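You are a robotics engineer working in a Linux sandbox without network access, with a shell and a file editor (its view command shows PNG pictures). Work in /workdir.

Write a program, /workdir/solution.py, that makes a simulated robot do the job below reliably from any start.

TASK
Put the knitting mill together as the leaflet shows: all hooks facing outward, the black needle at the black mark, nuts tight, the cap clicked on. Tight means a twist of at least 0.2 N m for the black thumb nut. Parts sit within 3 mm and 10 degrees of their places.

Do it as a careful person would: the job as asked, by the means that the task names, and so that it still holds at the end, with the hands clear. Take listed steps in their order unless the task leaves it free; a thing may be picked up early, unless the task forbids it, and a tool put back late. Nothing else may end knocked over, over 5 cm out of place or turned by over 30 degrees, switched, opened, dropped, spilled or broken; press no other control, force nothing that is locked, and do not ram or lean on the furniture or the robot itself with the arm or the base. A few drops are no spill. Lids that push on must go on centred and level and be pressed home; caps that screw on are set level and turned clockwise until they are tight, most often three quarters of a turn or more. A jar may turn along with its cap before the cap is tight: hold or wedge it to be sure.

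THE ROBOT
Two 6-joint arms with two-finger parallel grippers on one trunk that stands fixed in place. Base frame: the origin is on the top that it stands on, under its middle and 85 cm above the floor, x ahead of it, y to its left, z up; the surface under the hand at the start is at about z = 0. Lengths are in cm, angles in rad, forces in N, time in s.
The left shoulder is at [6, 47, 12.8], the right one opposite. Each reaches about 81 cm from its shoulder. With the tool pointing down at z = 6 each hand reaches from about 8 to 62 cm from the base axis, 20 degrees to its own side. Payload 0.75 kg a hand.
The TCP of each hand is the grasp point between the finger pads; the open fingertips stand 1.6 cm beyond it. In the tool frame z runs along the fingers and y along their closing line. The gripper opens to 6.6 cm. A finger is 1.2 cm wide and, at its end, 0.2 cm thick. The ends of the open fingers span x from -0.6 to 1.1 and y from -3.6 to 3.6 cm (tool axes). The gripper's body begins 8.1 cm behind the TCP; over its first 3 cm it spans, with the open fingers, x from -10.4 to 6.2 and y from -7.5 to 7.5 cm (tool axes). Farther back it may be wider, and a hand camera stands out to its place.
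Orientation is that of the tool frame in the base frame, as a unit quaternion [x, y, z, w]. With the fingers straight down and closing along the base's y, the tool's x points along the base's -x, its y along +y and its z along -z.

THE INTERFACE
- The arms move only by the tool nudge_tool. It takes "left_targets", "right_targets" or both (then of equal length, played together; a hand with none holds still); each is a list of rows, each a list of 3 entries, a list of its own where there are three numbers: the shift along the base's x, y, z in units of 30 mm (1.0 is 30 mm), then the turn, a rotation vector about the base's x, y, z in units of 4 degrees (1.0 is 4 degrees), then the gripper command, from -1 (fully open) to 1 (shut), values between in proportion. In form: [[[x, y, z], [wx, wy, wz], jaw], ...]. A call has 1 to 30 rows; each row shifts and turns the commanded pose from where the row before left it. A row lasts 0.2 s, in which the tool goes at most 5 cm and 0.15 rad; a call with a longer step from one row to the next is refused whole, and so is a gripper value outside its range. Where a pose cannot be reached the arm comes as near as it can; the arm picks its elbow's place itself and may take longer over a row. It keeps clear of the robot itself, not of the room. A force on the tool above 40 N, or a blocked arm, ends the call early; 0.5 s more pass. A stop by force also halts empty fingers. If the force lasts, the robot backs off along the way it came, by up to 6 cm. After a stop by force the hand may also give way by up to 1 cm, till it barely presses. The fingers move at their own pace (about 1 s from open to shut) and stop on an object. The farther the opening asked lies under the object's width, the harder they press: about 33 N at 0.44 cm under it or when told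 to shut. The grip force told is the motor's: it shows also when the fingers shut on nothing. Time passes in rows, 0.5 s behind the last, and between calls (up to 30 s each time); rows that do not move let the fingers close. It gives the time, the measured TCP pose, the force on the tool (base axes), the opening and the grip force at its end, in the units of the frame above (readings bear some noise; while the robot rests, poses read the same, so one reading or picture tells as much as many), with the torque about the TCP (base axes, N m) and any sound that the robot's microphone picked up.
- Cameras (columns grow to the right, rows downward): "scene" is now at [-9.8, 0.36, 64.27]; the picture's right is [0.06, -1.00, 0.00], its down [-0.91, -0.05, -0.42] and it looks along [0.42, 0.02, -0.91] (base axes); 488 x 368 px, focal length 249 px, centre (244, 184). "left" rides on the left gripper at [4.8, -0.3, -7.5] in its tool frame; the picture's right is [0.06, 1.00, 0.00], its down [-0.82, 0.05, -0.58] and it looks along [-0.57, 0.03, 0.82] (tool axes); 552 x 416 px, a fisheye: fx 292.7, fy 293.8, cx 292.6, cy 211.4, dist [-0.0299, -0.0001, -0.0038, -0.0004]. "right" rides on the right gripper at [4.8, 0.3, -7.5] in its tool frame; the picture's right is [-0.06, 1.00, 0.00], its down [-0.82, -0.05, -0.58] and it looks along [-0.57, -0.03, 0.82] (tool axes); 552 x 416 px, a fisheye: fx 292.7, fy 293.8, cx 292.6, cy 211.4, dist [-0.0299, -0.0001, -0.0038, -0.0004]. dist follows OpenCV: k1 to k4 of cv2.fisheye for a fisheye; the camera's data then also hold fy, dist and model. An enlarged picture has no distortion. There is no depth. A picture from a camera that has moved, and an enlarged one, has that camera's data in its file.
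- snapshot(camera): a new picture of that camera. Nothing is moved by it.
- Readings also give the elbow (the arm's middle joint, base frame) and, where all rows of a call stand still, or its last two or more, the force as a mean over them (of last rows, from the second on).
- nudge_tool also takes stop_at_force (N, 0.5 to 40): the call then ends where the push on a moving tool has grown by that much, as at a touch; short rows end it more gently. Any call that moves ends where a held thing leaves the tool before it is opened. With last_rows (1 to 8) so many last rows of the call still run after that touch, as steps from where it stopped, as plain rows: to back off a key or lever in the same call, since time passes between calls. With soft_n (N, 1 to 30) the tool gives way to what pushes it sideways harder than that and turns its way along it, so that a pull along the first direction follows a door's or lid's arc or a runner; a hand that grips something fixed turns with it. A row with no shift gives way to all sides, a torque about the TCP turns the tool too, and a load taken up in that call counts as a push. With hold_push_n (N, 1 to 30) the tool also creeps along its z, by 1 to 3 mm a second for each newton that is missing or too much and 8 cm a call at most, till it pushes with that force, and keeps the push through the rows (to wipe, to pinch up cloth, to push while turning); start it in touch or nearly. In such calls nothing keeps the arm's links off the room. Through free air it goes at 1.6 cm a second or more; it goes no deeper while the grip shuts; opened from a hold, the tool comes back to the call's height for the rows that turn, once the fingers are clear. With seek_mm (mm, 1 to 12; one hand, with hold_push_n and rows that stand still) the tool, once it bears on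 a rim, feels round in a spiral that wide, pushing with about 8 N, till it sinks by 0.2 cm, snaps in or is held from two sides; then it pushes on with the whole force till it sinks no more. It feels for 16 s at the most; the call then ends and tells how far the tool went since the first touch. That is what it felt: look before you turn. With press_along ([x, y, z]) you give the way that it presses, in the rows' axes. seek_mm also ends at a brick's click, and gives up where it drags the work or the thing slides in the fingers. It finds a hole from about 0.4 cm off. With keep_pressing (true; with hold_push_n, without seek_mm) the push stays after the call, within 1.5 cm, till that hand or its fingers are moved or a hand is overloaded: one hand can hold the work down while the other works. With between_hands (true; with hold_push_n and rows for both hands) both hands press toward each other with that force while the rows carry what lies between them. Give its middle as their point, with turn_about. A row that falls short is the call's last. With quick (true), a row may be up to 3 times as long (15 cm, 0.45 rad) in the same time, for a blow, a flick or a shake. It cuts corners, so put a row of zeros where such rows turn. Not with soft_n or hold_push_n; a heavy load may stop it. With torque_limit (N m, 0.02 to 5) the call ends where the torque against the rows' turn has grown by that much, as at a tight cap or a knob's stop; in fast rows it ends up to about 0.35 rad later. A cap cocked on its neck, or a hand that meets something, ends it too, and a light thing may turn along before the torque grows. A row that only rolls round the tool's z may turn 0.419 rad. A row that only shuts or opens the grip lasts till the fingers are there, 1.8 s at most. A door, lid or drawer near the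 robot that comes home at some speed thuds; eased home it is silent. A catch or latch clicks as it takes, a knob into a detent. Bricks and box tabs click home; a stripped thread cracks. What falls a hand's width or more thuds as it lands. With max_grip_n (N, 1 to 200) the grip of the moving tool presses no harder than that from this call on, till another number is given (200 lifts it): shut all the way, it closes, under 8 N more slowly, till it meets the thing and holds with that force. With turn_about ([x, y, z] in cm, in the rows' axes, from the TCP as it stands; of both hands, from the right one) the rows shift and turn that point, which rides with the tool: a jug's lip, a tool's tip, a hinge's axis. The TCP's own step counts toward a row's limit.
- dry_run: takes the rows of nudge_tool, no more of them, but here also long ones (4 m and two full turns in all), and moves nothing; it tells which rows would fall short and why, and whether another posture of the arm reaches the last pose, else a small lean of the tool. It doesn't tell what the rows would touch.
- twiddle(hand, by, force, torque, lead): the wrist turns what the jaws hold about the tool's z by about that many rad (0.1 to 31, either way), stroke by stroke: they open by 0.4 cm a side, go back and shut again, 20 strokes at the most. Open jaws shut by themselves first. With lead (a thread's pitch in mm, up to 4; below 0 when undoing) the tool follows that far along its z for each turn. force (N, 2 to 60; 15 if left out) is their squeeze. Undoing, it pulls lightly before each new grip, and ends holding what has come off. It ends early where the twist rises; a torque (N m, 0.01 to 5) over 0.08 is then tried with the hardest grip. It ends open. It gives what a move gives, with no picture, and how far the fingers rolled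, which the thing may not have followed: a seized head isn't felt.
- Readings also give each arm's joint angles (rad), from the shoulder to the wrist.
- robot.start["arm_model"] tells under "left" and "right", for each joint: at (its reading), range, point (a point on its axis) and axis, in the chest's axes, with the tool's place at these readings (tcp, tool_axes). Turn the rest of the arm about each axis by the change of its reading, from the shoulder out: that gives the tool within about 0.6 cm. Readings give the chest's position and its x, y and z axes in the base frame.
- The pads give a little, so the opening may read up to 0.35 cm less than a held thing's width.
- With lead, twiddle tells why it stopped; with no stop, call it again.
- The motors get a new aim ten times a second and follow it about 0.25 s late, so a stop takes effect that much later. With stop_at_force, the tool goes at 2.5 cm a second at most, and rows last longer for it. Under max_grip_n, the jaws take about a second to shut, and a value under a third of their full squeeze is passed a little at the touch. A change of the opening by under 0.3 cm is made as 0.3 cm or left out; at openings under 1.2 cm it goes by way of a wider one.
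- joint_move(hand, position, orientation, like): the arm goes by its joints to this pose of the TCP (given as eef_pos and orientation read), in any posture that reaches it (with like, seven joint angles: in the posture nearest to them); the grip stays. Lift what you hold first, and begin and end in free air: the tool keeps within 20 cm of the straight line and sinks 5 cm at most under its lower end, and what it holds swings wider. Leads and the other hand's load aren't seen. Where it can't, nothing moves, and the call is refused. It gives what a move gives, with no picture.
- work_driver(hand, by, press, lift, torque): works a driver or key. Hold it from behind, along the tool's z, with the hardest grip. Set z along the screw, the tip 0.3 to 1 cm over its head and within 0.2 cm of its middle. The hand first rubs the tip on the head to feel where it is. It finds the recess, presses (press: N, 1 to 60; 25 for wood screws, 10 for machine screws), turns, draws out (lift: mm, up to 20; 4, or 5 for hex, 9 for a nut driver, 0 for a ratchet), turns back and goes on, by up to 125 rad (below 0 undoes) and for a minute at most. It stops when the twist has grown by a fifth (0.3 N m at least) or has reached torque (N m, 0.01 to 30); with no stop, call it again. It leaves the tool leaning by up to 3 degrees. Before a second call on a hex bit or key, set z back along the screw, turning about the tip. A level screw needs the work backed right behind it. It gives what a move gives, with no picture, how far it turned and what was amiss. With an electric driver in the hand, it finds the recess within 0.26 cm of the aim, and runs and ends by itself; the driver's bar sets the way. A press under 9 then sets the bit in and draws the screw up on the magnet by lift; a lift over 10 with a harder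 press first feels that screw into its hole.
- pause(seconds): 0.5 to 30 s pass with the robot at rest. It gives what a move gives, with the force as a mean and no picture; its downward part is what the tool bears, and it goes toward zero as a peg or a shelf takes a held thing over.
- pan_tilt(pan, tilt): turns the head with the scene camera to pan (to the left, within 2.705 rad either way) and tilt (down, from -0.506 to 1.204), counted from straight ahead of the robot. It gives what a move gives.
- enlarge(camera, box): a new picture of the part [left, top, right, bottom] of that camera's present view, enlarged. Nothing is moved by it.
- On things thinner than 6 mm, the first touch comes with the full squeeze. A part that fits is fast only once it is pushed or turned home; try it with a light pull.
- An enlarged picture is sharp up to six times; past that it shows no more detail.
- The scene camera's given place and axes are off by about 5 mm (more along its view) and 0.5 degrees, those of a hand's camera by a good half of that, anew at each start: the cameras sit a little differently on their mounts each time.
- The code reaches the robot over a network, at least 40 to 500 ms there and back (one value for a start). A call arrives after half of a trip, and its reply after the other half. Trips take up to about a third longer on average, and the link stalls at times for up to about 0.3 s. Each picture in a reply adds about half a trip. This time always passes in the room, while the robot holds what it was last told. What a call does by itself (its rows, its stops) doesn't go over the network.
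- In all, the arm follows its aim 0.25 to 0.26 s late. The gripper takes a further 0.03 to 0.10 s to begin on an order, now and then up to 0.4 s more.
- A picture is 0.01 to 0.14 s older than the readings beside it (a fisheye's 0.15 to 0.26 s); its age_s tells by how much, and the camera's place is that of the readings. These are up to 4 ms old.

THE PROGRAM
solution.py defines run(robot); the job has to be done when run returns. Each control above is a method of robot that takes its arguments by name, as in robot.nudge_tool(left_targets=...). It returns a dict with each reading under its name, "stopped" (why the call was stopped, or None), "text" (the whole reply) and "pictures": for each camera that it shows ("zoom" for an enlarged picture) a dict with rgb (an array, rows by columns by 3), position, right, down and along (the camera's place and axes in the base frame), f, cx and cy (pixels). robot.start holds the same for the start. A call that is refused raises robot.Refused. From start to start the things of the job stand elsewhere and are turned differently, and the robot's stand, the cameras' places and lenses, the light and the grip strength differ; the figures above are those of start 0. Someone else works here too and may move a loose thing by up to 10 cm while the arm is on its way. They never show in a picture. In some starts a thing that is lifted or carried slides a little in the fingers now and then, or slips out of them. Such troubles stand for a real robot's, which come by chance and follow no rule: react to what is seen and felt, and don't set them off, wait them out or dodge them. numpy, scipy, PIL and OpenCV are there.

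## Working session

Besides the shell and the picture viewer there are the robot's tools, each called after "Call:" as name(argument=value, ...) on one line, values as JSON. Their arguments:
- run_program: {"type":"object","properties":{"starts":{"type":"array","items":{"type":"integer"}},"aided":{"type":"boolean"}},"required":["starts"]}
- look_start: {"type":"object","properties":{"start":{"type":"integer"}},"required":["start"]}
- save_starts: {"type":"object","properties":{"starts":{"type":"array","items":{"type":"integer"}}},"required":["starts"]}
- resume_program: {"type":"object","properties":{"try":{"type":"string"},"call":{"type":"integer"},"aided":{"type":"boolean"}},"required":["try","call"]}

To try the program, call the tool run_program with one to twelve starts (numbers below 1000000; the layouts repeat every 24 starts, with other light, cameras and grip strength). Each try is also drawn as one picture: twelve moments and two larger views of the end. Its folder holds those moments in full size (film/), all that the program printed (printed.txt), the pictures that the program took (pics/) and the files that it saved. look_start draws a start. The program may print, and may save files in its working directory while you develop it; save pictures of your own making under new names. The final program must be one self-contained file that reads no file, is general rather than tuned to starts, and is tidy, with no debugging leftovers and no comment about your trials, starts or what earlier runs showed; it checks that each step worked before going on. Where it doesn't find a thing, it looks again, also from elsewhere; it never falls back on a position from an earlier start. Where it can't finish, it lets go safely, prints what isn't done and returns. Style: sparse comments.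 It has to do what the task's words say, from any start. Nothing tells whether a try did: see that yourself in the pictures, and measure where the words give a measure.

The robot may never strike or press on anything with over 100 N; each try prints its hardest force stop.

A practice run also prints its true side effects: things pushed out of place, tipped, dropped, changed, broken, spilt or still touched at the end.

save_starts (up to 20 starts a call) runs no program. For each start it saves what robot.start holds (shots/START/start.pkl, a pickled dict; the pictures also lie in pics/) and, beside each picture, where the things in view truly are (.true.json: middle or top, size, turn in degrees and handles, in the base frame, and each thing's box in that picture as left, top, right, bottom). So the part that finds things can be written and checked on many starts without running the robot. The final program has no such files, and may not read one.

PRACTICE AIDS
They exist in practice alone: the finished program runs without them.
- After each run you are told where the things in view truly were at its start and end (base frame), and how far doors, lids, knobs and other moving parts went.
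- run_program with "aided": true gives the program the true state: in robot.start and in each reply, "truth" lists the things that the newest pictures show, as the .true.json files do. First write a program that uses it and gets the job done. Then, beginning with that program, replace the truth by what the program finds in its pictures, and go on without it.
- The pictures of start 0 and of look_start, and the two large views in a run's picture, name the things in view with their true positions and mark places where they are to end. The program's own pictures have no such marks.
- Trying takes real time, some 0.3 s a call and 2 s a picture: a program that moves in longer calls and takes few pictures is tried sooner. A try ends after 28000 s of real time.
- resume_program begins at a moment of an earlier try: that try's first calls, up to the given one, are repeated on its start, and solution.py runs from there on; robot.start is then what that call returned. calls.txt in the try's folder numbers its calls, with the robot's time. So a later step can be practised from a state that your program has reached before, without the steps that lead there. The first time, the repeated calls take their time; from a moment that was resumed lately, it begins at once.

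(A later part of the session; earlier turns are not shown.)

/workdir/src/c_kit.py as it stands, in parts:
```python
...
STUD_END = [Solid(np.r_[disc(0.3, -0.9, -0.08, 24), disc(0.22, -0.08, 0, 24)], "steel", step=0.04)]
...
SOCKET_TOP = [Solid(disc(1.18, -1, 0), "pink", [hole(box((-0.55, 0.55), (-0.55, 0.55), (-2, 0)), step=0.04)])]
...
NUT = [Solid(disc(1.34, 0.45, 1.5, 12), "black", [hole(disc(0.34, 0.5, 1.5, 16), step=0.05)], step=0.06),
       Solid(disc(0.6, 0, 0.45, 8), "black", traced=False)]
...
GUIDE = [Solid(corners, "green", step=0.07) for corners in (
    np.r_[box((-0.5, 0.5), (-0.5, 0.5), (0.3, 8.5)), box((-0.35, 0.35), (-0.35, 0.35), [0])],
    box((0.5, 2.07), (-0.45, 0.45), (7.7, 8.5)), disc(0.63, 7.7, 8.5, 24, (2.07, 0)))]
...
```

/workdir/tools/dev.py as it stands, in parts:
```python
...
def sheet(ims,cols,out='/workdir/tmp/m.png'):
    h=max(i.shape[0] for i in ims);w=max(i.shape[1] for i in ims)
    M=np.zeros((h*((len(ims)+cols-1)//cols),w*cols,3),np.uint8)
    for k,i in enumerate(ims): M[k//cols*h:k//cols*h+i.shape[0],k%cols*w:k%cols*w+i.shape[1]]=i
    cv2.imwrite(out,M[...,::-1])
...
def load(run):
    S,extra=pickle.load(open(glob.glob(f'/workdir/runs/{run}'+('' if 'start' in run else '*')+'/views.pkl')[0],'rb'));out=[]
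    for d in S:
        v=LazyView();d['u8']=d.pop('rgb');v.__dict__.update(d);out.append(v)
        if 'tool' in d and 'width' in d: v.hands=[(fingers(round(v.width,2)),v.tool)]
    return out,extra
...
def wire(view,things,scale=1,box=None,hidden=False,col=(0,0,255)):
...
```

Call:
run_program(starts=[12,0,10,2])

```text
start 12: the program ran to its end; ended at 324 s after 170 calls; force stops 15, the hardest at 55 N; side effects: none; picture: runs/022_start12/film.png
truly, at the start (base frame, cm): yellow gear ring middle [31.5, 31.3, 1.4], turned 103.0 degrees; teal clamp ring middle [24.8, -24.0, 1.4], turned -50.0 degrees; black hook needle middle [11.0, 21.4, 4.5], turned 180.0 degrees; blue hook needle middle [11.0, 17.8, 4.5], turned 180.0 degrees; blue hook needle middle [11.0, 14.2, 4.5], turned 180.0 degrees; blue hook needle middle [11.0, -14.2, 4.5], turned 180.0 degrees; blue hook needle middle [11.0, -17.8, 4.5], turned 180.0 degrees; blue hook needle middle [11.0, -21.4, 4.5], turned 180.0 degrees; blue hook needle middle [11.0, -25.0, 4.5], turned 180.0 degrees; blue hook needle middle [11.0, -28.6, 4.5], turned 180.0 degrees; blue hook needle middle [11.0, -32.2, 4.5], turned 180.0 degrees; blue hook needle middle [11.0, 32.2, 4.5], turned 180.0 degrees; blue hook needle middle [11.0, 28.6, 4.5], turned 180.0 degrees; blue hook needle middle [11.0, 25.0, 4.5], turned 180.0 degrees; white crank wheel middle [10.9, -2.8, 4.2], turned -90.0 degrees; green yarn guide middle [31.5, 15.8, 5.1], turned 180.0 degrees
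truly, at the end (base frame, cm): yellow gear ring middle [24.1, 0.0, 3.0], turned 102.0 degrees; teal clamp ring middle [24.8, -24.0, 1.4], turned -50.0 degrees; black hook needle middle [11.1, 21.4, 4.5], turned 180.0 degrees; blue hook needle middle [11.1, 17.8, 4.5], turned 180.0 degrees; blue hook needle middle [11.1, 14.2, 4.5], turned 180.0 degrees; blue hook needle middle [11.1, -14.2, 4.5], turned 180.0 degrees; blue hook needle middle [11.1, -17.8, 4.5], turned 180.0 degrees; blue hook needle middle [11.1, -21.4, 4.5], turned 180.0 degrees; blue hook needle middle [11.1, -25.0, 4.5], turned 180.0 degrees; blue hook needle middle [11.1, -28.6, 4.5], turned 180.0 degrees; blue hook needle middle [11.1, -32.2, 4.5], turned 180.0 degrees; blue hook needle middle [11.1, 32.2, 4.5], turned 180.0 degrees; blue hook needle middle [11.1, 28.6, 4.5], turned 180.0 degrees; blue hook needle middle [11.1, 25.0, 4.5], turned 180.0 degrees; white crank wheel middle [10.9, -2.8, 4.2], turned -90.0 degrees; green yarn guide middle [31.6, 15.8, 5.1], turned 180.0 degrees
Traceback (most recent call last):
  File "solution.py", line 1812, in run
    try: body(B,robot)
         ~~~~^^^^^^^^^
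  File "solution.py", line 1844, in body
    B.assemble()
    ~~~~~~~~~~^^
  File "solution.py", line 1751, in assemble
    raise Trouble(f"the {seat.part.name} could not be fitted")
<run_path>.Trouble: the yellow gear ring could not be fitted

start 0: the program ran to its end; ended at 517 s after 297 calls; force stops 0; side effects: none; picture: runs/022_start0/film.png
truly, at the start (base frame, cm): yellow gear ring middle [32.4, 31.1, 1.4], turned -71.0 degrees; teal clamp ring middle [24.8, -24.0, 1.4], turned -50.0 degrees; black hook needle middle [11.0, 21.4, 4.5], turned -180.0 degrees; blue hook needle middle [11.0, 17.8, 4.5], turned -180.0 degrees; blue hook needle middle [11.0, 14.2, 4.5], turned -180.0 degrees; blue hook needle middle [11.0, -14.2, 4.5], turned -180.0 degrees; blue hook needle middle [11.0, -17.8, 4.5], turned -180.0 degrees; blue hook needle middle [11.0, -21.4, 4.5], turned -180.0 degrees; blue hook needle middle [11.0, -25.0, 4.5], turned -180.0 degrees; blue hook needle middle [11.0, -28.6, 4.5], turned -180.0 degrees; blue hook needle middle [11.0, -32.2, 4.5], turned -180.0 degrees; blue hook needle middle [11.0, 32.2, 4.5], turned -180.0 degrees; blue hook needle middle [11.0, 28.6, 4.5], turned -180.0 degrees; blue hook needle middle [11.0, 25.0, 4.5], turned -180.0 degrees; white crank wheel middle [10.9, -2.8, 4.2], turned -90.0 degrees; green yarn guide middle [19.4, 24.0, 1.5], turned -78.0 degrees
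truly, at the end (base frame, cm): yellow gear ring middle [23.7, -0.2, 3.0], turned -72.0 degrees; teal clamp ring middle [23.9, -0.1, 4.4], turned -61.0 degrees; black hook needle middle [11.1, 21.4, 4.5], turned -180.0 degrees; blue hook needle middle [11.1, 17.8, 4.5], turned -180.0 degrees; blue hook needle middle [11.1, 14.2, 4.5], turned -180.0 degrees; blue hook needle middle [11.1, -14.2, 4.5], turned -180.0 degrees; blue hook needle middle [11.1, -17.8, 4.5], turned -180.0 degrees; blue hook needle middle [11.1, -21.4, 4.5], turned -180.0 degrees; blue hook needle middle [11.1, -25.0, 4.5], turned -180.0 degrees; blue hook needle middle [11.1, -28.6, 4.5], turned -180.0 degrees; blue hook needle middle [11.1, -32.2, 4.5], turned -180.0 degrees; blue hook needle middle [11.1, 32.2, 4.5], turned -180.0 degrees; blue hook needle middle [11.1, 28.6, 4.5], turned -180.0 degrees; blue hook needle middle [11.1, 25.0, 4.5], turned -180.0 degrees; white crank wheel middle [10.9, -2.8, 4.2], turned -90.0 degrees; green yarn guide middle [19.4, 24.0, 1.5], turned -79.0 degrees
Traceback (most recent call last):
  File "solution.py", line 1812, in run
    try: body(B,robot)
         ~~~~^^^^^^^^^
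  File "solution.py", line 1844, in body
    B.assemble()
    ~~~~~~~~~~^^
  File "solution.py", line 1751, in assemble
    raise Trouble(f"the {seat.part.name} could not be fitted")
<run_path>.Trouble: the black thumb nut could not be fitted

start 10: the program ran to its end; ended at 1341 s after 720 calls; force stops 0; side effects: none; picture: runs/022_start10/film.png
truly, at the start (base frame, cm): yellow gear ring middle [29.9, 29.2, 1.6], turned 166.0 degrees; teal clamp ring middle [24.8, -24.0, 1.4], turned -50.0 degrees; black hook needle middle [11.0, 21.4, 4.5], turned 180.0 degrees; blue hook needle middle [11.0, 17.8, 4.5], turned 180.0 degrees; blue hook needle middle [11.0, 14.2, 4.5], turned 180.0 degrees; blue hook needle middle [11.0, -17.8, 4.5], turned 180.0 degrees; blue hook needle middle [11.0, -21.4, 4.5], turned 180.0 degrees; blue hook needle middle [11.0, -25.0, 4.5], turned 180.0 degrees; blue hook needle middle [11.0, -28.6, 4.5], turned 180.0 degrees; blue hook needle middle [11.0, -32.2, 4.5], turned 180.0 degrees; blue hook needle middle [11.0, 32.2, 4.5], turned 180.0 degrees; blue hook needle middle [11.0, 28.6, 4.5], turned 180.0 degrees; blue hook needle middle [11.0, 25.0, 4.5], turned 180.0 degrees; white crank wheel middle [10.9, -2.8, 4.2], turned -90.0 degrees; green yarn guide middle [35.3, -7.6, 1.2], turned -14.0 degrees; orange row counter middle [2.1, 19.2, 1.1], turned 119.0 degrees
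truly, at the end (base frame, cm): yellow gear ring middle [23.6, -0.1, 3.0], turned 85.0 degrees; teal clamp ring middle [23.6, -0.2, 4.4], turned -61.0 degrees; blue hook needle middle [26.2, 4.1, 8.1], turned 59.0 degrees; blue hook needle middle [28.0, 2.2, 8.1], turned 29.0 degrees; blue hook needle middle [28.6, -0.2, 8.1], turned -1.0 degrees; blue hook needle middle [27.9, -2.8, 8.1], turned -31.0 degrees; blue hook needle middle [26.0, -4.6, 8.1], turned -62.0 degrees; blue hook needle middle [23.5, -5.2, 8.1], turned -91.0 degrees; blue hook needle middle [21.2, 4.2, 8.1], turned 119.0 degrees; blue hook needle middle [23.7, 4.8, 8.1], turned 89.0 degrees; white crank wheel middle [17.4, -7.2, 5.6], turned -92.0 degrees; green yarn guide middle [35.3, -7.6, 1.2], turned -13.0 degrees; orange row counter middle [25.6, 9.8, 3.4], turned 89.0 degrees; black thumb nut middle [18.8, 8.4, 5.6], turned -99.0 degrees; black thumb nut middle [28.3, -8.8, 5.6], turned -100.0 degrees; knitting mill bed middle [23.6, -0.2, 4.3], turned -91.0 degrees
Traceback (most recent call last):
  File "solution.py", line 1812, in run
    try: body(B,robot)
         ~~~~^^^^^^^^^
  File "solution.py", line 1844, in body
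    B.assemble()
    ~~~~~~~~~~^^
  File "solution.py", line 1751, in assemble
    raise Trouble(f"the {seat.part.name} could not be fitted")
<run_path>.Trouble: the green yarn guide could not be fitted

start 2: the program ran to its end; ended at 1653 s after 1061 calls; force stops 0; side effects: mill guide is still touched; picture: runs/022_start2/film.png
truly, at the start (base frame, cm): yellow gear ring middle [27.2, 29.3, 1.6], turned 92.0 degrees; teal clamp ring middle [24.8, -24.0, 1.4], turned -50.0 degrees; black hook needle middle [11.0, 21.4, 4.5], turned 180.0 degrees; blue hook needle middle [11.0, 17.8, 4.5], turned 180.0 degrees; blue hook needle middle [11.0, 14.2, 4.5], turned 180.0 degrees; blue hook needle middle [11.0, -14.2, 4.5], turned 180.0 degrees; blue hook needle middle [11.0, -17.8, 4.5], turned 180.0 degrees; blue hook needle middle [11.0, -21.4, 4.5], turned 180.0 degrees; blue hook needle middle [11.0, -25.0, 4.5], turned 180.0 degrees; blue hook needle middle [11.0, -28.6, 4.5], turned 180.0 degrees; blue hook needle middle [11.0, -32.2, 4.5], turned 180.0 degrees; blue hook needle middle [11.0, 32.2, 4.5], turned 180.0 degrees; blue hook needle middle [11.0, 28.6, 4.5], turned 180.0 degrees; blue hook needle middle [11.0, 25.0, 4.5], turned 180.0 degrees; white crank wheel middle [10.9, -2.8, 4.2], turned -90.0 degrees; green yarn guide middle [28.4, 17.2, 1.5], turned 159.0 degrees
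truly, at the end (base frame, cm): yellow gear ring middle [23.8, 0.1, 3.0], turned 109.0 degrees; teal clamp ring middle [23.9, 0.1, 4.4], turned -62.0 degrees; black hook needle middle [18.8, 0.2, 8.1], turned 178.0 degrees; blue hook needle middle [26.5, 4.4, 8.1], turned 56.0 degrees; blue hook needle middle [28.2, 2.5, 8.1], turned 28.0 degrees; blue hook needle middle [28.8, 0.0, 8.1], turned -2.0 degrees; blue hook needle middle [28.1, -2.5, 8.1], turned -32.0 degrees; blue hook needle middle [26.2, -4.3, 8.1], turned -62.0 degrees; blue hook needle middle [23.7, -4.9, 8.1], turned -92.0 degrees; blue hook needle middle [21.2, -4.2, 8.1], turned -122.0 degrees; blue hook needle middle [19.4, -2.3, 8.1], turned -152.0 degrees; blue hook needle middle [19.5, 2.7, 8.1], turned 148.0 degrees; blue hook needle middle [21.4, 4.5, 8.1], turned 118.0 degrees; blue hook needle middle [23.9, 5.1, 8.1], turned 88.0 degrees; white crank wheel middle [17.6, -6.8, 5.6], turned -92.0 degrees; green yarn guide middle [30.4, 4.5, 12.1], turned 34.0 degrees
Traceback (most recent call last):
  File "solution.py", line 1812, in run
    try: body(B,robot)
         ~~~~^^^^^^^^^
  File "solution.py", line 1844, in body
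    B.assemble()
    ~~~~~~~~~~^^
  File "solution.py", line 1751, in assemble
    raise Trouble(f"the {seat.part.name} could not be fitted")
<run_path>.Trouble: the green yarn guide could not be fitted
```

```bash
cd /workdir; sed -n '/^== 0/,$p' runs/022_start12/log.txt | cut -c1-330 | head -70
```

```text
== 0 yellow gear ring left cost 1.78 t 121.0 call 53  yaw/lean [(-10, 6), (-10, 0)]
   [26 yellow gear ring]
  inspect 0.78 0.44 0.98 [-0.4  2.9 -2.4  1.2  0.4 -0. ]
    sink 0.9 [[-0.3, 0.2, 8.3]] [ 0.2 -0.1  0.1]
    sink 0.0 [[-0.5, 0.4, -1.0]] [ 0.1 -0.  -0. ]
  at grasp [ 0.1  0.2  0.1 -0.1 -0.   0.1]
  width 1.03 [-0.2  0.3 -1.   0.   0.1 -0. ]
   [27 wide]
   mill 0.52 n 236 [-0.2  0.3 -0.4 -0.  -0.5  0. ]
  in hand 0.68 0.44 [ 0.  -2.1 -0.3 -0.5 -0.1  1.8] slid 0.68 [ 0.  -2.2 -0.3 -0.5 -0.   1.9] width 1.03
    sink 0.5 [[0.0, 0.2, 4.3]] [-0.1 -0.1  0.3]
    sink 0.0 [[-0.1, -0.6, -0.2]] [-0.1 -0.  -0.2]
   lower 4.60 [-0.3 -0.2 45.3  0.1  0.   0.2] [1.2, -3.7, 4.4] []
   lower 4.25 [-0.4 -0.2 42.2  0.   0.   0.2] [0.1, -3.1, 4.0] []
   lower 3.95 [ 0.2  0.3 39.8  0.1  0.  -0. ] [-0.2, -0.4, 5.7] []
   [28 yellow gear ring]
  check 0.65 0.33 0.83 [0.9 0.9 7.4 2.7 0.1 0.8]
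!! the yellow gear ring is not on its seat t 154.1 call 71 [[], []]
# ck seat 0 call 71
   [29 scene]
   [30 scene]
  track 0.66 [-0.  -0.1  0.  -0.  -0.   0. ]
   [31 scene]
  review yellow gear ring 0.67 0.65 [-1.  -0.2 -1.2 -2.4 -1.9 -0.3]
   [32 scene]
  rack 0.51 [11.28 22.79] uuauuu
   [33 scene]
  rack 0.48 [ 11.05 -23.58] uuuuuu
   [34 scene]
  spot teal clamp ring 0.94 [ 24.72 -24.58   1.23]
   [35 scene]
  spot white crank wheel 0.78 [10.76 -3.15  4.1 ]
   [36 scene]
  spot red cap 0.94 [  9.66 -10.99   1.48]
   [37 scene]
   [38 scene]
  spot orange row counter 0.19 [23.76  3.46  3.3 ]
   [39 scene]
  spot orange row counter 0.90 [ 0.89 24.99  1.2 ]
   [40 scene]
  spot green yarn guide 0.85 [31.43 15.29  5.18]
   [41 scene]
  spot black thumb nut 0.82 [10.99  8.8   1.66]
  spot black thumb nut 0.77 [10.92  3.59  1.78]
teal clamp ring [ 249.1 -240.9    8.6   -0.7   -0.1  129.9]
white crank wheel [108.9 -27.8   8.9   0.4  -0.4 -89.5]
red cap [  98.  -106.     8.9   -0.2   -0.3    0.3]
orange row counter [  9.5 254.   -0.2  -0.2  -2.3 123.8]
green yarn guide [304.8 158.1   9.1  -0.1   0.3  -0.8]
black thumb nut [110.9  91.8   9.   -0.1   0.    1.1]
black thumb nut [110.9  39.8   9.   -0.3  -0.1  -0.4]
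# ck seat 0 call 88
== 0 yellow gear ring left cost 2.11 t 163.6 call 88  yaw/lean [(-149, 3), (-130, 0)]
   [42 yellow gear ring]
  inspect 0.66 0.32 0.89 [ 0.1  0.2 -0.6 -0.7  0.1 -0.5]
    sink 0.9 [[2.0, -1.3, 26.6]] [-1.3 -0.2 -0.5]
    sink 0.0 [[1.8, -0.9, 26.7]] [-1.9 -0.3 -0.5]
    sink 0.0 [[5.7, -7.9, 26.2]] [-4.5 -0.6 -0.3]
    sink 0.0 [[5.5, -7.6, 26.3]] [-4.1 -0.6 -0.2]
  at grasp [ 5.2 -6.7 32.2 -4.5 -1.8  0.1]
!! the fingers did not get round the yellow gear ring t 194.4 call 96 [['stopped in row 7 (left hand): the force on the tool passed its limit at 44 N (the readings'], []]
# ck seat 0 call 96
   [43 scene]
   [44 scene]
  track 0.65 [ 0.1 -0.4  0.   0.  -0.  -0. ]
   [45 scene]
  review yellow gear ring 0.68 0.65 [-1.4 -0.4 -1.2 -1.8 -1.4 -0.2]
   [46 scene]
  rack 0.52 [11.28 22.78] uuauuu
   [47 scene]
```

```bash
cd /workdir; for s in 0 10 2; do echo "--- $s"; grep -n '^==\|^!!\|HEARD\|twist\|meets' runs/022_start$s/log.txt | cut -c1-170; done
```

```text
--- 0
62:== 0 yellow gear ring left cost 1.76 t 114.0 call 53  yaw/lean [(-10, 5), (-10, 0)]
83:== 1 teal clamp ring right cost 0.58 t 148.8 call 74  yaw/lean [(130, 0), (120, 0)]
107:== 2 black thumb nut right cost 0.60 t 193.3 call 100  yaw/lean [(75, 0), (45, 0)]
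148:!! the nut is not on its stud t 322.8 call 166 [[], []]
185:!! the nut is not on its stud t 364.8 call 194 [[], []]
222:!! the nut is not on its stud t 407.3 call 222 [[], []]
261:!! the nut is not on its stud t 451.6 call 252 [[], []]
300:!! the nut is not on its stud t 495.9 call 282 [[], []]
--- 10
59:== 0 yellow gear ring left cost 1.72 t 108.2 call 52  yaw/lean [(-50, 0), (-130, 0)]
77:== 1 teal clamp ring right cost 0.59 t 136.7 call 70  yaw/lean [(130, 0), (120, 0)]
97:== 2 black thumb nut right cost 0.61 t 177.0 call 92  yaw/lean [(77, 0), (75, 0)]
150:  twist 0.30 drag 0.07
155:== 3 black thumb nut left cost 0.07 t 327.0 call 182  yaw/lean [(-75, 0), (-76, 0)]
205:  twist 0.29 drag 0.03
210:== 4 black needle left cost 0.68 t 470.9 call 268  yaw/lean [(0, 0), (-1, 0)]
232:== 5 blue needle right cost 0.60 t 503.2 call 291  yaw/lean [(0, 0), (29, 0)]
256:== 6 blue needle right cost 0.59 t 543.3 call 317  yaw/lean [(0, 0), (59, 0)]
284:== 7 blue needle right cost 0.60 t 582.6 call 345  yaw/lean [(0, 0), (89, 0)]
305:== 8 blue needle right cost 0.63 t 616.1 call 367  yaw/lean [(0, 0), (119, 0)]
327:== 9 blue needle right cost 0.81 t 653.9 call 391  yaw/lean [(0, 0), (149, 0)]
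348:== 10 blue needle right cost 0.99 t 693.8 call 415  yaw/lean [(0, 0), (179, 0)]
372:== 11 blue needle left cost 0.86 t 739.7 call 442  yaw/lean [(0, 0), (-151, 0)]
404:== 12 blue needle left cost 0.73 t 798.4 call 477  yaw/lean [(0, 0), (-121, 0)]
434:== 13 blue needle left cost 0.55 t 848.3 call 509  yaw/lean [(0, 0), (-91, 0)]
463:== 14 blue needle left cost 0.51 t 894.3 call 539  yaw/lean [(0, 0), (-61, 0)]
483:== 15 blue needle left cost 0.67 t 926.3 call 560  yaw/lean [(0, 0), (-31, 0)]
507:  meets robot
508:== 16 white crank wheel right cost 0.82 t 961.4 call 586  yaw/lean [(-149, 1), (-151, 0)]
532:== 17 red cap right cost 0.31 t 1006.9 call 613  yaw/lean [(-180, 0), (69, 0)]
555:   HEARD snap
575:== 18 orange row counter left cost 0.41 t 1051.4 call 655  yaw/lean [(-61, 1), (-91, 0)]
596:== 19 green yarn guide right cost 6.10 t 1084.8 call 674 staged yaw/lean [(-99, 24), (124, 70)]
600:!! no grip is found for the green yarn guide t 1128.1 call 678 [[], []]
635:== 19 green yarn guide right cost 6.72 t 1168.7 call 689 staged yaw/lean [(-99, 22), (124, 70)]
638:!! the right hand cannot reach [35.3 -7.7  3.7] t 1211.3 call 692 [[], []]
673:== 19 green yarn guide right cost 6.69 t 1222.1 call 703 staged yaw/lean [(-99, 22), (124, 70)]
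677:!! no grip is found for the green yarn guide t 1264.5 call 706 [[], []]
712:== 19 green yarn guide right cost 6.70 t 1301.6 call 717 staged yaw/lean [(-99, 22), (124, 70)]
716:!! no grip is found for the green yarn guide t 1340.7 call 720 [[], []]
--- 2
62:== 0 yellow gear ring left cost 1.71 t 106.4 call 53  yaw/lean [(-30, 1), (-10, 0)]
80:== 1 teal clamp ring right cost 0.60 t 134.7 call 71  yaw/lean [(130, 0), (120, 0)]
117:== 2 black thumb nut right cost 0.57 t 192.2 call 109  yaw/lean [(76, 0), (45, 0)]
173:  twist 0.30 drag 0.04
178:== 3 black thumb nut left cost 0.05 t 349.1 call 201  yaw/lean [(-92, 0), (-76, 0)]
232:  twist 0.31 drag 0.04
237:== 4 black needle left cost 0.64 t 500.9 call 291  yaw/lean [(0, 0), (-1, 0)]
265:== 5 blue needle right cost 0.66 t 540.4 call 319  yaw/lean [(0, 0), (29, 0)]
288:== 6 blue needle right cost 0.59 t 578.1 call 344  yaw/lean [(0, 0), (59, 0)]
311:== 7 blue needle right cost 0.56 t 611.2 call 368  yaw/lean [(0, 0), (89, 0)]
335:== 8 blue needle right cost 0.68 t 647.5 call 393  yaw/lean [(0, 0), (119, 0)]
359:== 9 blue needle right cost 0.82 t 687.2 call 419  yaw/lean [(0, 0), (149, 0)]
380:== 10 blue needle right cost 1.01 t 726.7 call 443  yaw/lean [(0, 0), (179, 0)]
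401:== 11 blue needle left cost 0.85 t 769.2 call 467  yaw/lean [(0, 0), (-151, 0)]
442:== 12 blue needle left cost 0.56 t 837.8 call 510  yaw/lean [(0, 0), (-121, 0)]
479:== 13 blue needle left cost 0.40 t 896.2 call 548  yaw/lean [(0, 0), (-91, 0)]
507:== 14 blue needle left cost 0.42 t 940.4 call 577  yaw/lean [(0, 0), (-61, 0)]
530:== 15 blue needle left cost 0.59 t 975.5 call 601  yaw/lean [(0, 0), (-31, 0)]
550:  meets robot
551:  meets robot
552:== 16 white crank wheel right cost 0.82 t 1005.8 call 624  yaw/lean [(-149, 0), (-151, 0)]
575:== 17 red cap right cost 0.32 t 1050.2 call 650  yaw/lean [(-180, 0), (69, 0)]
598:   HEARD snap
603:== 18 orange row counter left cost 0.35 t 1089.8 call 677  yaw/lean [(-71, 2), (-91, 0)]
624:== 19 green yarn guide left cost 3.54 t 1123.8 call 697 staged yaw/lean [(68, 39), (-146, 50)]
644:== 19 green yarn guide left cost 1.78 t 1166.3 call 718  yaw/lean [(-56, 0), (34, 0)]
711:!! the green yarn guide does not go in t 1239.4 call 768 [[], []]
752:== 19 green yarn guide left cost 1.77 t 1260.2 call 786  yaw/lean [(-56, 2), (34, 0)]
824:!! the green yarn guide does not go in t 1341.2 call 841 [[], []]
865:== 19 green yarn guide left cost 1.78 t 1361.9 call 859  yaw/lean [(-56, 2), (34, 0)]
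937:!! the green yarn guide does not go in t 1443.9 call 914 [[], []]
978:== 19 green yarn guide left cost 1.78 t 1464.5 call 932  yaw/lean [(-56, 3), (34, 0)]
1046:!! the green yarn guide does not go in t 1543.5 call 983 [[], []]
1087:== 19 green yarn guide left cost 1.78 t 1564.2 call 1001  yaw/lean [(-56, 3), (34, 0)]
1164:!! the green yarn guide does not go in t 1653.4 call 1061 [[], []]
```

```bash
cd /workdir; sed -n '107,150p;178,187p' runs/022_start0/log.txt | cut -c1-230; echo; sed -n '97,209p' runs/022_start10/log.txt | cut -c1-200
```

```text
== 2 black thumb nut right cost 0.60 t 193.3 call 100  yaw/lean [(75, 0), (45, 0)]
   [32 black thumb nut]
  inspect 0.76 0.48 0.97 [-0.2  0.1 -0.2 -0.6  0.3  0.3]
    sink 0.9 [[-0.6, 0.8, 9.0]] [ 0.  -0.2  0. ]
    sink 0.0 [[0.0, -0.7, -1.2]] [ 0.1  0.3 -0.1]
  at grasp [ 0.3  0.2 -1.1  0.  -0.1 -0.1]
  width 2.53 [ 0.4  0.1 -1.4  0.  -0.1 -0.2]
   [33 wide]
   [34 black thumb nut]
   mill 0.65 n 263 [ 0.  -0.4 -0.4 -0.4 -0.1 -0.1]
  in hand 0.92 0.73 [-0.3  0.1  0.1 -0.   0.6 -0.2] slid 0.92 [-0.3  0.1  0.1 -0.   0.6 -0.2] width 2.53
   landmark 2.07 [-0.4  0.   0. ]
   [35 landmark]
    sink 0.5 [[-0.7, -0.7, 6.9]] [-0.4 -0.2  0.1]
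    sink 0.0 [[-0.4, 0.4, 1.7]] [-0.  -0.2  0.1]
   lower 0.90 [-0.1  0.9  9.8  0.2 -0.1 -0.1] [0.4, 2.5, 5.4] []
   lower 0.55 [ 0.3  0.2  6.   0.2 -0.1 -0.2] [1.0, 2.5, 4.9] []
   lower 0.25 [ 0.3  0.2  5.2  0.2 -0.1 -0.1] [0.4, 2.9, 13.5] []
   [36 black thumb nut]
  centre 0.72 0.54 0.76 [ 0.1  0.2 -0.3  0.4 -0.5  3.5] [-0.7  0.8]
    sink 0.3 [[0.5, -0.0, 3.4]] [-0.2  0.1 -0.2]
    sink 0.0 [[0.6, -0.4, 0.3]] [-0.   0.2  0.1]
    sink 0.0 [[-0.5, 0.1, -1.3]] [ 0.2 -0.1 -0.2]
     roll 7.1 q6 2.775 lag 0.014 [-0.1  0.3 -1.5] [-0.6, -1.0, 0.2] 0.0 2.56 []
     roll 12.7 q6 2.793 lag 0.015 [-0.4  0.  -1.6] [-2.6, -5.5, -1.1] 0.1 2.58 []
     roll 18.3 q6 2.788 lag 0.017 [-1.1 -0.  -1.4] [-1.6, -4.6, -0.1] 0.01 2.56 []
   [37 black thumb nut]
  centre 0.71 0.52 0.79 [-0.9 -0.5 -0.6 -0.1 -0.4  4.4] [-0.3 -1.6]
    sink 0.3 [[0.4, 0.0, 2.9]] [-0.   0.   0.3]
    sink 0.0 [[-0.1, -0.3, 0.7]] [ 0.1  0.1 -0.2]
     roll 23.8 q6 2.790 lag 0.016 [-0.8 -0.5 -0.1] [3.9, 4.8, 0.3] 0.01 2.56 []
     roll 29.4 q6 2.781 lag 0.019 [-1.6 -0.6  0.1] [-1.8, -0.9, 0.5] 0.03 2.59 []
     roll 35.0 q6 2.787 lag 0.016 [-1.3  0.6  0.3] [0.4, 0.6, 0.2] -0.04 2.61 []
   [38 black thumb nut]
  centre 0.72 0.51 0.80 [-2.4 -1.5 -0.3  0.4  0.3  4.2] [-1.7 -1.5]
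    sink 0.3 [[0.0, -0.6, 3.3]] [0.1 0.2 0.3]
    sink 0.0 [[0.5, -0.5, 0.2]] [-0.1 -0.   0.3]
    sink 0.0 [[0.3, 0.0, -0.2]] [-0. -0. -0.]
     roll 37.7 q6 -0.080 lag 0.000 [-1.5 -0.5 -0.7] [0.0, 0.6, -0.1] -0.16 2.59 ['stopped in row 22 (right hand): the torque grew by the amount asked; the commanded pose is']
   [39 black thumb nut]
  centre 0.36 0.42 0.26 [-3.6 -2.4 -0.5 -0.4 -0.3 -1.8] [0.5 0.2]
!! the nut is not on its stud t 322.8 call 166 [[], []]
# ck seat 2 call 166
   [40 scene]
   [50 black thumb nut]
  centre 0.69 0.52 0.71 [ 0.4  0.2 -0.2  0.7  0.1 -1.7] [2.6 4.9]
    sink 0.3 [[0.0, 0.1, 3.0]] [-0.  -0.1 -0.1]
    sink 0.0 [[0.6, 0.2, 0.5]] [0.1 0.1 0. ]
     roll 37.8 q6 -2.717 lag 0.000 [0.  0.4 0.2] [-0.1, 0.2, 0.0] -0.15 2.56 ['stopped in row 3 (right hand): the torque grew by the amount asked; the commanded pose is ']
   [51 black thumb nut]
  centre 0.39 0.43 0.32 [ 0.1  0.  -0.3 -0.9 -0.6  2.3] [-0.1  1. ]
!! the nut is not on its stud t 364.8 call 194 [[], []]
# ck seat 2 call 194
   [52 scene]

== 2 black thumb nut right cost 0.61 t 177.0 call 92  yaw/lean [(77, 0), (75, 0)]
   [31 black thumb nut]
  inspect 0.83 0.58 0.98 [-1.   0.3  0.9 -0.9  0.4 -1.4]
    sink 0.9 [[0.7, -0.2, 8.6]] [-0.1 -0.1 -0.1]
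    sink 0.0 [[0.7, 0.0, 0.1]] [-0.1 -0.1  0.2]
  at grasp [ 0.8 -0.9 -2.9 -0.3 -0.3  0.3]
  width 2.55 [ 0.7 -0.9 -2.8 -0.3 -0.2  0.3]
   [32 wide]
   [33 black thumb nut]
   mill 0.63 n 268 [-0.1 -0.5 -0.7 -0.2 -0.3  0. ]
  in hand 0.88 0.67 [-0.3 -0.3  0.1  0.   0.6 -0.8] slid 0.88 [-0.4 -0.3  0.1  0.   0.6 -0.8] width 2.55
   landmark 2.21 [-0.2 -0.8  0. ]
   [34 landmark]
    sink 0.5 [[0.3, -0.5, 8.7]] [-0.1 -0.2 -0.1]
    sink 0.0 [[-0.3, 0.7, 2.7]] [ 0.2 -0.5 -0.1]
    sink 0.0 [[0.2, 0.5, 0.9]] [-0.1 -0.1 -0.1]
   lower 0.90 [ 0.3  0.2  9.2  0.2 -0.1  0.1] [-0.1, -0.2, 4.6] []
   lower 0.55 [ 0.1  0.3  6.2  0.2 -0.   0.1] [1.6, 2.6, 5.5] []
   lower 0.25 [-0.5  0.2  5.4  0.1  0.   0.1] [3.5, 6.2, 14.6] []
   [35 black thumb nut]
  centre 0.76 0.55 0.84 [-0.4 -0.1 -0.5  0.1 -0.5  4. ] [ 0.5 -0.9]
    sink 0.3 [[0.2, 0.1, 2.7]] [0.  0.2 0.1]
    sink 0.0 [[-0.2, -0.4, 0.8]] [-0.  -0.   0.1]
     roll 7.1 q6 2.787 lag 0.013 [-0.6 -0.7  0. ] [-7.2, -10.1, -0.6] 0.1 2.58 []
     roll 12.7 q6 2.789 lag 0.017 [-0.7 -0.4  0.2] [-3.2, -4.2, -0.8] 0.06 2.6 []
     roll 18.3 q6 2.787 lag 0.018 [-1.3  0.4 -0.5] [-0.8, 0.7, 0.1] 0.07 2.6 []
   [36 black thumb nut]
  centre 0.78 0.56 0.86 [-1.5 -1.1 -0.5  0.2 -0.6  4.7] [-1.1 -0.9]
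    sink 0.3 [[-0.2, 1.3, 2.7]] [ 0.1 -0.1 -0.1]
    sink 0.0 [[0.1, 0.5, 0.3]] [ 0.2  0.  -0.1]
     roll 23.8 q6 2.801 lag 0.009 [-1.3  0.1  0.1] [-5.3, -6.3, -0.7] 0.03 2.6 []
     roll 29.4 q6 2.782 lag 0.014 [-2.2  0.7 -0.2] [-3.7, -3.2, -0.3] 0.09 2.58 []
     roll 35.0 q6 2.789 lag 0.017 [-1.9  1.1 -0.2] [-4.2, -4.0, 0.0] 0.04 2.58 []
   [37 black thumb nut]
  centre 0.75 0.48 0.87 [-3.6 -2.6 -0.4  0.4 -0.2  3.8] [-3.2 -0.8]
    sink 0.3 [[-0.8, -1.3, 1.4]] [ 0.1 -0.2 -0. ]
    sink 0.0 [[-0.2, -0.4, 1.4]] [-0.   0.2  0. ]
     roll 37.9 q6 0.093 lag 0.000 [-0.6  0.   1.3] [-0.2, 0.1, -0.5] -0.18 2.58 ['stopped in row 23 (right hand): the torque grew by the amount asked; the commanded pose is']
   [38 black thumb nut]
  centre 0.46 0.45 0.43 [-4.2 -2.9 -0.6 -0.2 -0.6 -2.5] [1.6 0.2]
    sink 0.3 [[1.2, 2.4, 5.3]] [ 0.6 -0.1 -0.4]
    sink 0.0 [[-0.1, 1.4, 1.4]] [ 0.1 -0.1  0. ]
    sink 0.0 [[-0.3, 1.1, 0.8]] [ 0.1 -0.1  0. ]
    sink 0.0 [[-0.5, 0.2, -0.1]] [-0.  -0.1  0.1]
     fine q6 -1.489 lag 0.062 [-0.6  0.5 -0.4] [-3.0, -7.5, 0.2] 0.27 2.56 []
     fine q6 -1.461 lag 0.063 [-0.7  0.4 -0.4] [-1.6, -2.3, -1.7] 0.28 2.56 []
     fine q6 -1.421 lag 0.054 [-0.6  0.7 -0.4] [1.7, 2.4, 0.7] 0.2 2.56 []
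     fine q6 -1.398 lag 0.061 [-0.7  0.8 -0.4] [0.5, 0.8, -0.5] 0.28 2.56 []
     fine q6 -1.370 lag 0.063 [-0.7  1.  -0.3] [-2.1, -1.4, 0.4] 0.34 2.56 []
     fine q6 -1.342 lag 0.065 [-0.7  1.2 -0.3] [-1.8, -1.1, 1.0] 0.31 2.56 []
     fine q6 -1.313 lag 0.065 [-0.8  1.2 -0.2] [1.6, 1.2, 0.4] 0.34 2.58 []
     fine q6 -1.285 lag 0.068 [-0.8  1.4 -0.2] [-2.0, -3.1, 0.2] 0.35 2.58 []
     fine q6 -1.252 lag 0.064 [-0.9  1.3 -0.2] [0.1, -0.6, 0.4] 0.41 2.58 []
  twist 0.30 drag 0.07
   [39 scene]
   [40 scene]
  track 0.70 [-2.2 -2.3  0.   0.  -0.  -1.4]
# ck seat 3 call 181
== 3 black thumb nut left cost 0.07 t 327.0 call 182  yaw/lean [(-75, 0), (-76, 0)]
   [41 black thumb nut]
  inspect 0.81 0.54 0.98 [ 0.5  0.4 -0.3  1.2  0.4  0.2]
    sink 0.9 [[-0.6, -0.2, 8.4]] [0.  0.1 0.2]
    sink 0.0 [[-0.1, -1.6, 1.6]] [ 0.  -0.1  0. ]
    sink 0.0 [[0.3, -0.7, 0.7]] [ 0.  -0.1 -0.1]
  at grasp [ 0.2  0.1  0.   0.3  0.  -0. ]
  width 2.55 [-0.   0.1 -0.4  0.2  0.  -0.1]
   [42 wide]
   [43 black thumb nut]
   mill 0.63 n 291 [-0.8  0.2  0.1  0.1  0.7 -0.1]
  in hand 0.85 0.63 [-0.5 -0.5 -0.4  0.1 -0.   0.4] slid 0.85 [-0.5 -0.5 -0.4  0.1 -0.   0.4] width 2.55
   landmark 2.06 [0.  0.8 0. ]
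   [44 landmark]
    sink 0.5 [[0.5, 0.1, 5.6]] [ 0.2 -0.1  0. ]
    sink 0.0 [[-0.4, 0.0, 0.8]] [-0.  -0.4  0. ]
   lower 0.90 [-0.2 -0.   8.   0.1  0.   0.1] [-1.4, 0.7, 4.5] []
   lower 0.55 [-0.1 -0.1  5.2  0.1  0.   0.1] [-0.5, -0.7, 8.9] []
   lower 0.25 [-0.2  0.   5.1  0.1  0.   0.1] [0.2, -2.0, 15.4] []
   [45 black thumb nut]
  centre 0.77 0.48 0.98 [-0.6 -0.7 -0.2 -1.  -0.5  4.7] [0.1 0.2]
    sink 0.3 [[-0.2, 0.7, 2.0]] [ 0.  -0.1 -0.1]
    sink 0.0 [[-0.5, 0.2, -0.2]] [-0.  -0.1 -0.1]
     roll 7.1 q6 -2.775 lag -0.015 [ 0.7  0.1 -0.8] [2.5, -4.7, 0.2] 0.02 2.58 []
     roll 12.7 q6 -2.794 lag -0.013 [ 1.3  0.6 -0.6] [1.4, -4.0, -0.5] 0.0 2.58 []
     roll 18.3 q6 -2.789 lag -0.017 [ 1.1  0.3 -0.6] [0.4, 0.0, -0.1] 0.02 2.6 []
   [46 black thumb nut]
  centre 0.74 0.46 0.98 [ -1.8  -0.1   0.2  -0.9  -0.2 -19.6] [-0.5  1. ]
    sink 0.3 [[0.5, -0.0, 4.6]] [0.1 0.  0. ]
    sink 0.0 [[0.6, -0.2, 0.9]] [0.1 0.  0. ]
     roll 23.8 q6 -2.788 lag -0.018 [1.7 0.3 0.3] [0.2, 4.9, -0.5] 0.04 2.58 []
     roll 29.4 q6 -2.800 lag -0.010 [1.  0.1 0.1] [0.0, 3.4, 0.1] 0.04 2.58 []
     roll 35.0 q6 -2.788 lag -0.014 [ 1.3 -0.1  0.6] [2.2, -2.8, -0.4] 0.02 2.56 []
   [47 black thumb nut]
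  centre 0.76 0.48 0.97 [ -3.1   0.6   0.1  -1.   -0.3 -18.5] [-1.4  1.8]
    sink 0.3 [[-0.2, 0.0, 4.0]] [0.1 0.  0.1]
    sink 0.0 [[-0.2, -0.2, 0.2]] [0.2 0.2 0.1]
     roll 37.9 q6 -0.077 lag 0.000 [ 0.5  1.7 -0.5] [0.2, 3.1, -0.2] -0.18 2.58 ['stopped in row 23 (left hand): the torque grew by the amount asked; the commanded pose is ']
   [48 black thumb nut]
  centre 0.70 0.49 0.79 [-3.1  1.  -0.3 -0.3  0.8  1.5] [-0.7 -1.9]
    sink 0.3 [[0.9, -2.0, 6.9]] [ 0.4 -0.2 -0.3]
    sink 0.0 [[0.4, -0.4, 1.2]] [ 0.4 -0.2 -0.3]
     fine q6 1.487 lag -0.047 [-0.1  0.3  0.8] [0.4, -0.3, 0.4] 0.19 2.56 []
     fine q6 1.456 lag -0.046 [-0.1  0.2  0.9] [0.0, -1.8, -0.1] 0.25 2.55 []
     fine q6 1.428 lag -0.048 [-0.1  0.2  0.9] [0.7, -1.4, 0.4] 0.24 2.56 []
     fine q6 1.400 lag -0.050 [-0.1  0.1  1. ] [-1.2, -0.2, -0.4] 0.25 2.56 []
     fine q6 1.365 lag -0.045 [-0.1  0.   1. ] [-1.5, 1.2, 1.0] 0.24 2.56 []
     fine q6 1.340 lag -0.051 [-0.  -0.1  0.9] [0.5, -0.8, -0.5] 0.3 2.56 []
     fine q6 1.309 lag -0.049 [-0.1 -0.2  1. ] [-0.3, -0.9, -0.1] 0.35 2.56 []
     fine q6 1.281 lag -0.052 [ 0.  -0.1  1.2] [0.7, -0.2, 0.7] 0.32 2.56 []
  twist 0.29 drag 0.03
   [49 scene]
   [50 scene]
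  track 0.69 [-2.1  0.9  0.   0.  -0.   0.3]
# ck seat 4 call 267
```

```bash
cd /workdir; sed -n '624,711p' runs/022_start2/log.txt | cut -c1-200
```

```text
== 19 green yarn guide left cost 3.54 t 1123.8 call 697 staged yaw/lean [(68, 39), (-146, 50)]
   [127 green yarn guide]
  inspect 0.96 0.82 1.00 [-0.5  1.7 -0.7  0.9  0.7 -0.6]
    sink 0.9 [[1.0, -0.7, 8.8]] [ 0.2 -0.2 -0.1]
    sink 0.0 [[-0.6, -0.7, 1.2]] [-0.   0.1  0.3]
  at grasp [ 0.1 -0.4  0.5 -0.2 -0.2 -0.2]
  width 0.9 [ 0.2 -0.1  0.1 -0.2 -0.1 -0.1]
   [128 wide]
   [129 green yarn guide]
   mill 0.72 n 380 [ 0.   0.8 -0.9  0.3  0.2 -0.1]
  in hand 0.91 0.76 [-0.5 -0.6 -0.9 -0.4 -0.5  0.1] slid 0.91 [-0.5 -0.6 -0.9 -0.5 -0.5  0.1] width 0.9
   landmark 2.14 [ 0.  -0.2  0. ]
   [130 landmark]
    sink 0.5 [[-0.4, 0.7, 5.0]] [-0.   0.1 -0.1]
    sink 0.0 [[0.2, 0.5, -0.2]] [ 0.1  0.1 -0.2]
   lower 1.75 [ 0.8 -0.4 18.5 -0.2 -0.  -0. ] [1.4, -1.0, 5.4] []
   lower 0.65 [ 1.3 -0.7  7.5 -0.4 -0.3  0.2] [-3.2, 4.1, 2.9] []
   lower 0.00 [ 1.5 -0.5  0.8 -0.2 -0.1  0.1] [1.6, 1.3, 4.3] []
   lower -0.30 [ 1.4 -0.6 -2.2 -0.2 -0.2  0. ] [4.8, -1.9, 4.8] []
# ck seat 19 call 718
== 19 green yarn guide left cost 1.78 t 1166.3 call 718  yaw/lean [(-56, 0), (34, 0)]
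   [131 green yarn guide]
  inspect 0.80 0.54 0.86 [-2.2  2.7 -0.9  0.3  0.4  1. ]
    sink 0.9 [[0.1, -0.3, 13.6]] [-0.2 -0.4  0.1]
    sink 0.0 [[-0.1, 0.5, 2.0]] [-0.1 -0.2 -0. ]
  at grasp [ 0.1  0.4  1.6 -0.2 -0.1 -0. ]
  width 0.91 [-0.2  0.2  0.8 -0.1  0.  -0.1]
   [132 wide]
   [133 green yarn guide]
   mill 0.70 n 325 [ 1.2  0.2 -2.1  0.2 -0.8  0. ]
  in hand 0.60 0.25 [-0.9  0.2 -0.4  0.6  0.5 -0.2] slid 0.64 [ 0.3 -0.   0.4  0.4  0.1 -0.1] width 0.91
   landmark 2.52 [0.  0.2 0. ]
   [134 landmark]
    sink 0.5 [[-0.1, -0.7, 5.3]] [ 0.3  0.  -0.1]
    sink 0.0 [[0.4, -0.0, 0.0]] [ 0.1  0.1 -0.1]
   lower 1.75 [ 0.4 -0.3 20.2 -0.2 -0.1  0. ] [5.6, -9.0, 14.6] []
   lower 0.65 [ 1.2 -2.9 20.  -1.3 -0.7 -0. ] [-0.2, 2.2, 17.3] []
   [135 wide]
   [136 green yarn guide]
   mill 0.72 n 325 [ 1.3  0.4 -2.4  0.2 -0.8  0. ]
  in hand 0.64 0.33 [-0.3 -0.   0.6  0.2  0.5 -0.4] slid 0.64 [-0.3  0.   0.6  0.2  0.5 -0.4] width 0.91
   landmark 2.58 [0.  0.2 0. ]
   [137 landmark]
    sink 0.5 [[-0.3, -0.2, 5.8]] [-0.1  0.   0.3]
    sink 0.0 [[-0.2, -0.2, -1.2]] [ 0.1  0.  -0.1]
   lower 1.75 [-0.2 -0.7 21.3 -0.4  0.1 -0. ] [4.3, -8.8, 16.4] []
   lower 0.65 [ 1.  -2.6 21.1 -1.3 -0.5  0. ] [1.1, -3.5, 22.7] []
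   [138 wide]
   [139 green yarn guide]
   mill 0.72 n 325 [ 1.3  0.1 -1.9  0.2 -0.7 -0. ]
  in hand 0.65 0.34 [-0.6 -0.1  0.7  0.2  0.7 -0.6] slid 0.65 [-0.5 -0.1  0.8  0.1  0.6 -0.6] width 0.91
   landmark 2.57 [0.  0.2 0. ]
   [140 landmark]
    sink 0.5 [[0.1, 1.5, 5.4]] [-0.4 -0.  -0. ]
    sink 0.0 [[0.4, -0.3, -0.4]] [ 0.1  0.  -0.1]
   lower 1.75 [ 0.6 -0.8 21.2 -0.3 -0.2 -0.1] [6.3, -8.7, 15.4] []
   lower 0.65 [ 0.9 -3.1 21.1 -1.6 -0.8 -0.1] [-1.6, 3.6, 17.3] []
   [141 wide]
   [142 green yarn guide]
   mill 0.72 n 320 [ 1.3  0.2 -2.1  0.2 -0.7 -0. ]
  in hand 0.62 0.29 [-1.8  0.1  0.6  0.3  1.4 -0.6] slid 0.66 [-1.2 -0.1  1.   0.2  1.2 -0.6] width 0.91
   landmark 2.54 [0.  0.2 0. ]
   [143 landmark]
    sink 0.5 [[-0.3, -0.2, 5.2]] [-0.   0.  -0.1]
    sink 0.0 [[-0.2, -0.0, 0.4]] [ 0.1 -0.   0. ]
   lower 1.75 [ 0.3 -0.4 21.  -0.2 -0.2 -0.1] [5.3, -9.2, 16.3] []
   lower 0.65 [ 1.4 -3.  20.8 -1.4 -0.7  0.2] [3.4, -6.3, 22.1] []
   [144 wide]
   [145 green yarn guide]
   mill 0.72 n 318 [ 1.  -0.  -2.   0.2 -0.6 -0. ]
  in hand 0.64 0.29 [-2.4  0.   0.6  0.3  1.7 -0.9] slid 0.67 [-2.2 -0.2  1.2  0.1  1.8 -0.8] width 0.91
   landmark 2.71 [0.  0.4 0. ]
   [146 landmark]
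    sink 0.5 [[-0.4, -0.3, 5.3]] [-0.1  0.   0.1]
    sink 0.0 [[0.1, -0.5, -0.5]] [ 0.1  0.  -0.1]
   lower 1.75 [ 0.4 -0.9 20.6 -0.2 -0.1  0.2] [4.4, -9.0, 15.0] []
   lower 0.65 [ 1.4 -2.6 20.5 -1.2 -0.6  0.1] [2.9, -6.2, 21.9] []
   [147 wide]
   [148 green yarn guide]
   mill 0.71 n 316 [ 1.3  0.2 -2.   0.3 -0.6 -0.1]
  in hand 0.66 0.36 [-1.7 -0.2  1.3  0.1  1.5 -0.7] slid 0.66 [-1.6 -0.3  1.3 -0.   1.5 -0.7] width 0.91
   landmark 2.58 [0.  0.2 0. ]
   [149 landmark]
    sink 0.5 [[-0.0, 0.0, 5.2]] [ 0.1  0.2 -0.2]
    sink 0.0 [[0.2, 0.2, -1.7]] [-0.1 -0.1  0.1]
   lower 1.75 [ 0.1  0.1 21.2  0.1 -0.  -0.1] [2.5, -2.6, 12.2] []
   lower 0.65 [ 0.3 -2.4 21.  -1.2 -0.6 -0.1] [4.9, -4.6, 23.0] []
!! the green yarn guide does not go in t 1239.4 call 768 [[], []]
```

```bash
cd /workdir; cat > tmp/v.py <<'E'
exec(open('/workdir/tools/dev.py').read())
ims=[]
V,e=load('022_start2')
for i in (130,134): v=V[i];ims.append(wire(v,[(GUIDE,v.T0),(SOCKET_TOP,v.L)],1))
ims.append(wire(V[131],[(GUIDE,V[131].T0)],1))
V,e=load('022_start0')
for i in (38,39): ims.append(wire(V[i],[(NUT,V[i].T0)],1))
v=V[35];ims.append(wire(v,[(NUT,v.T0),(STUD_END,v.L)],1))
sheet(ims,3)
E
python3 tmp/v.py
```

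```text
(no output)
```

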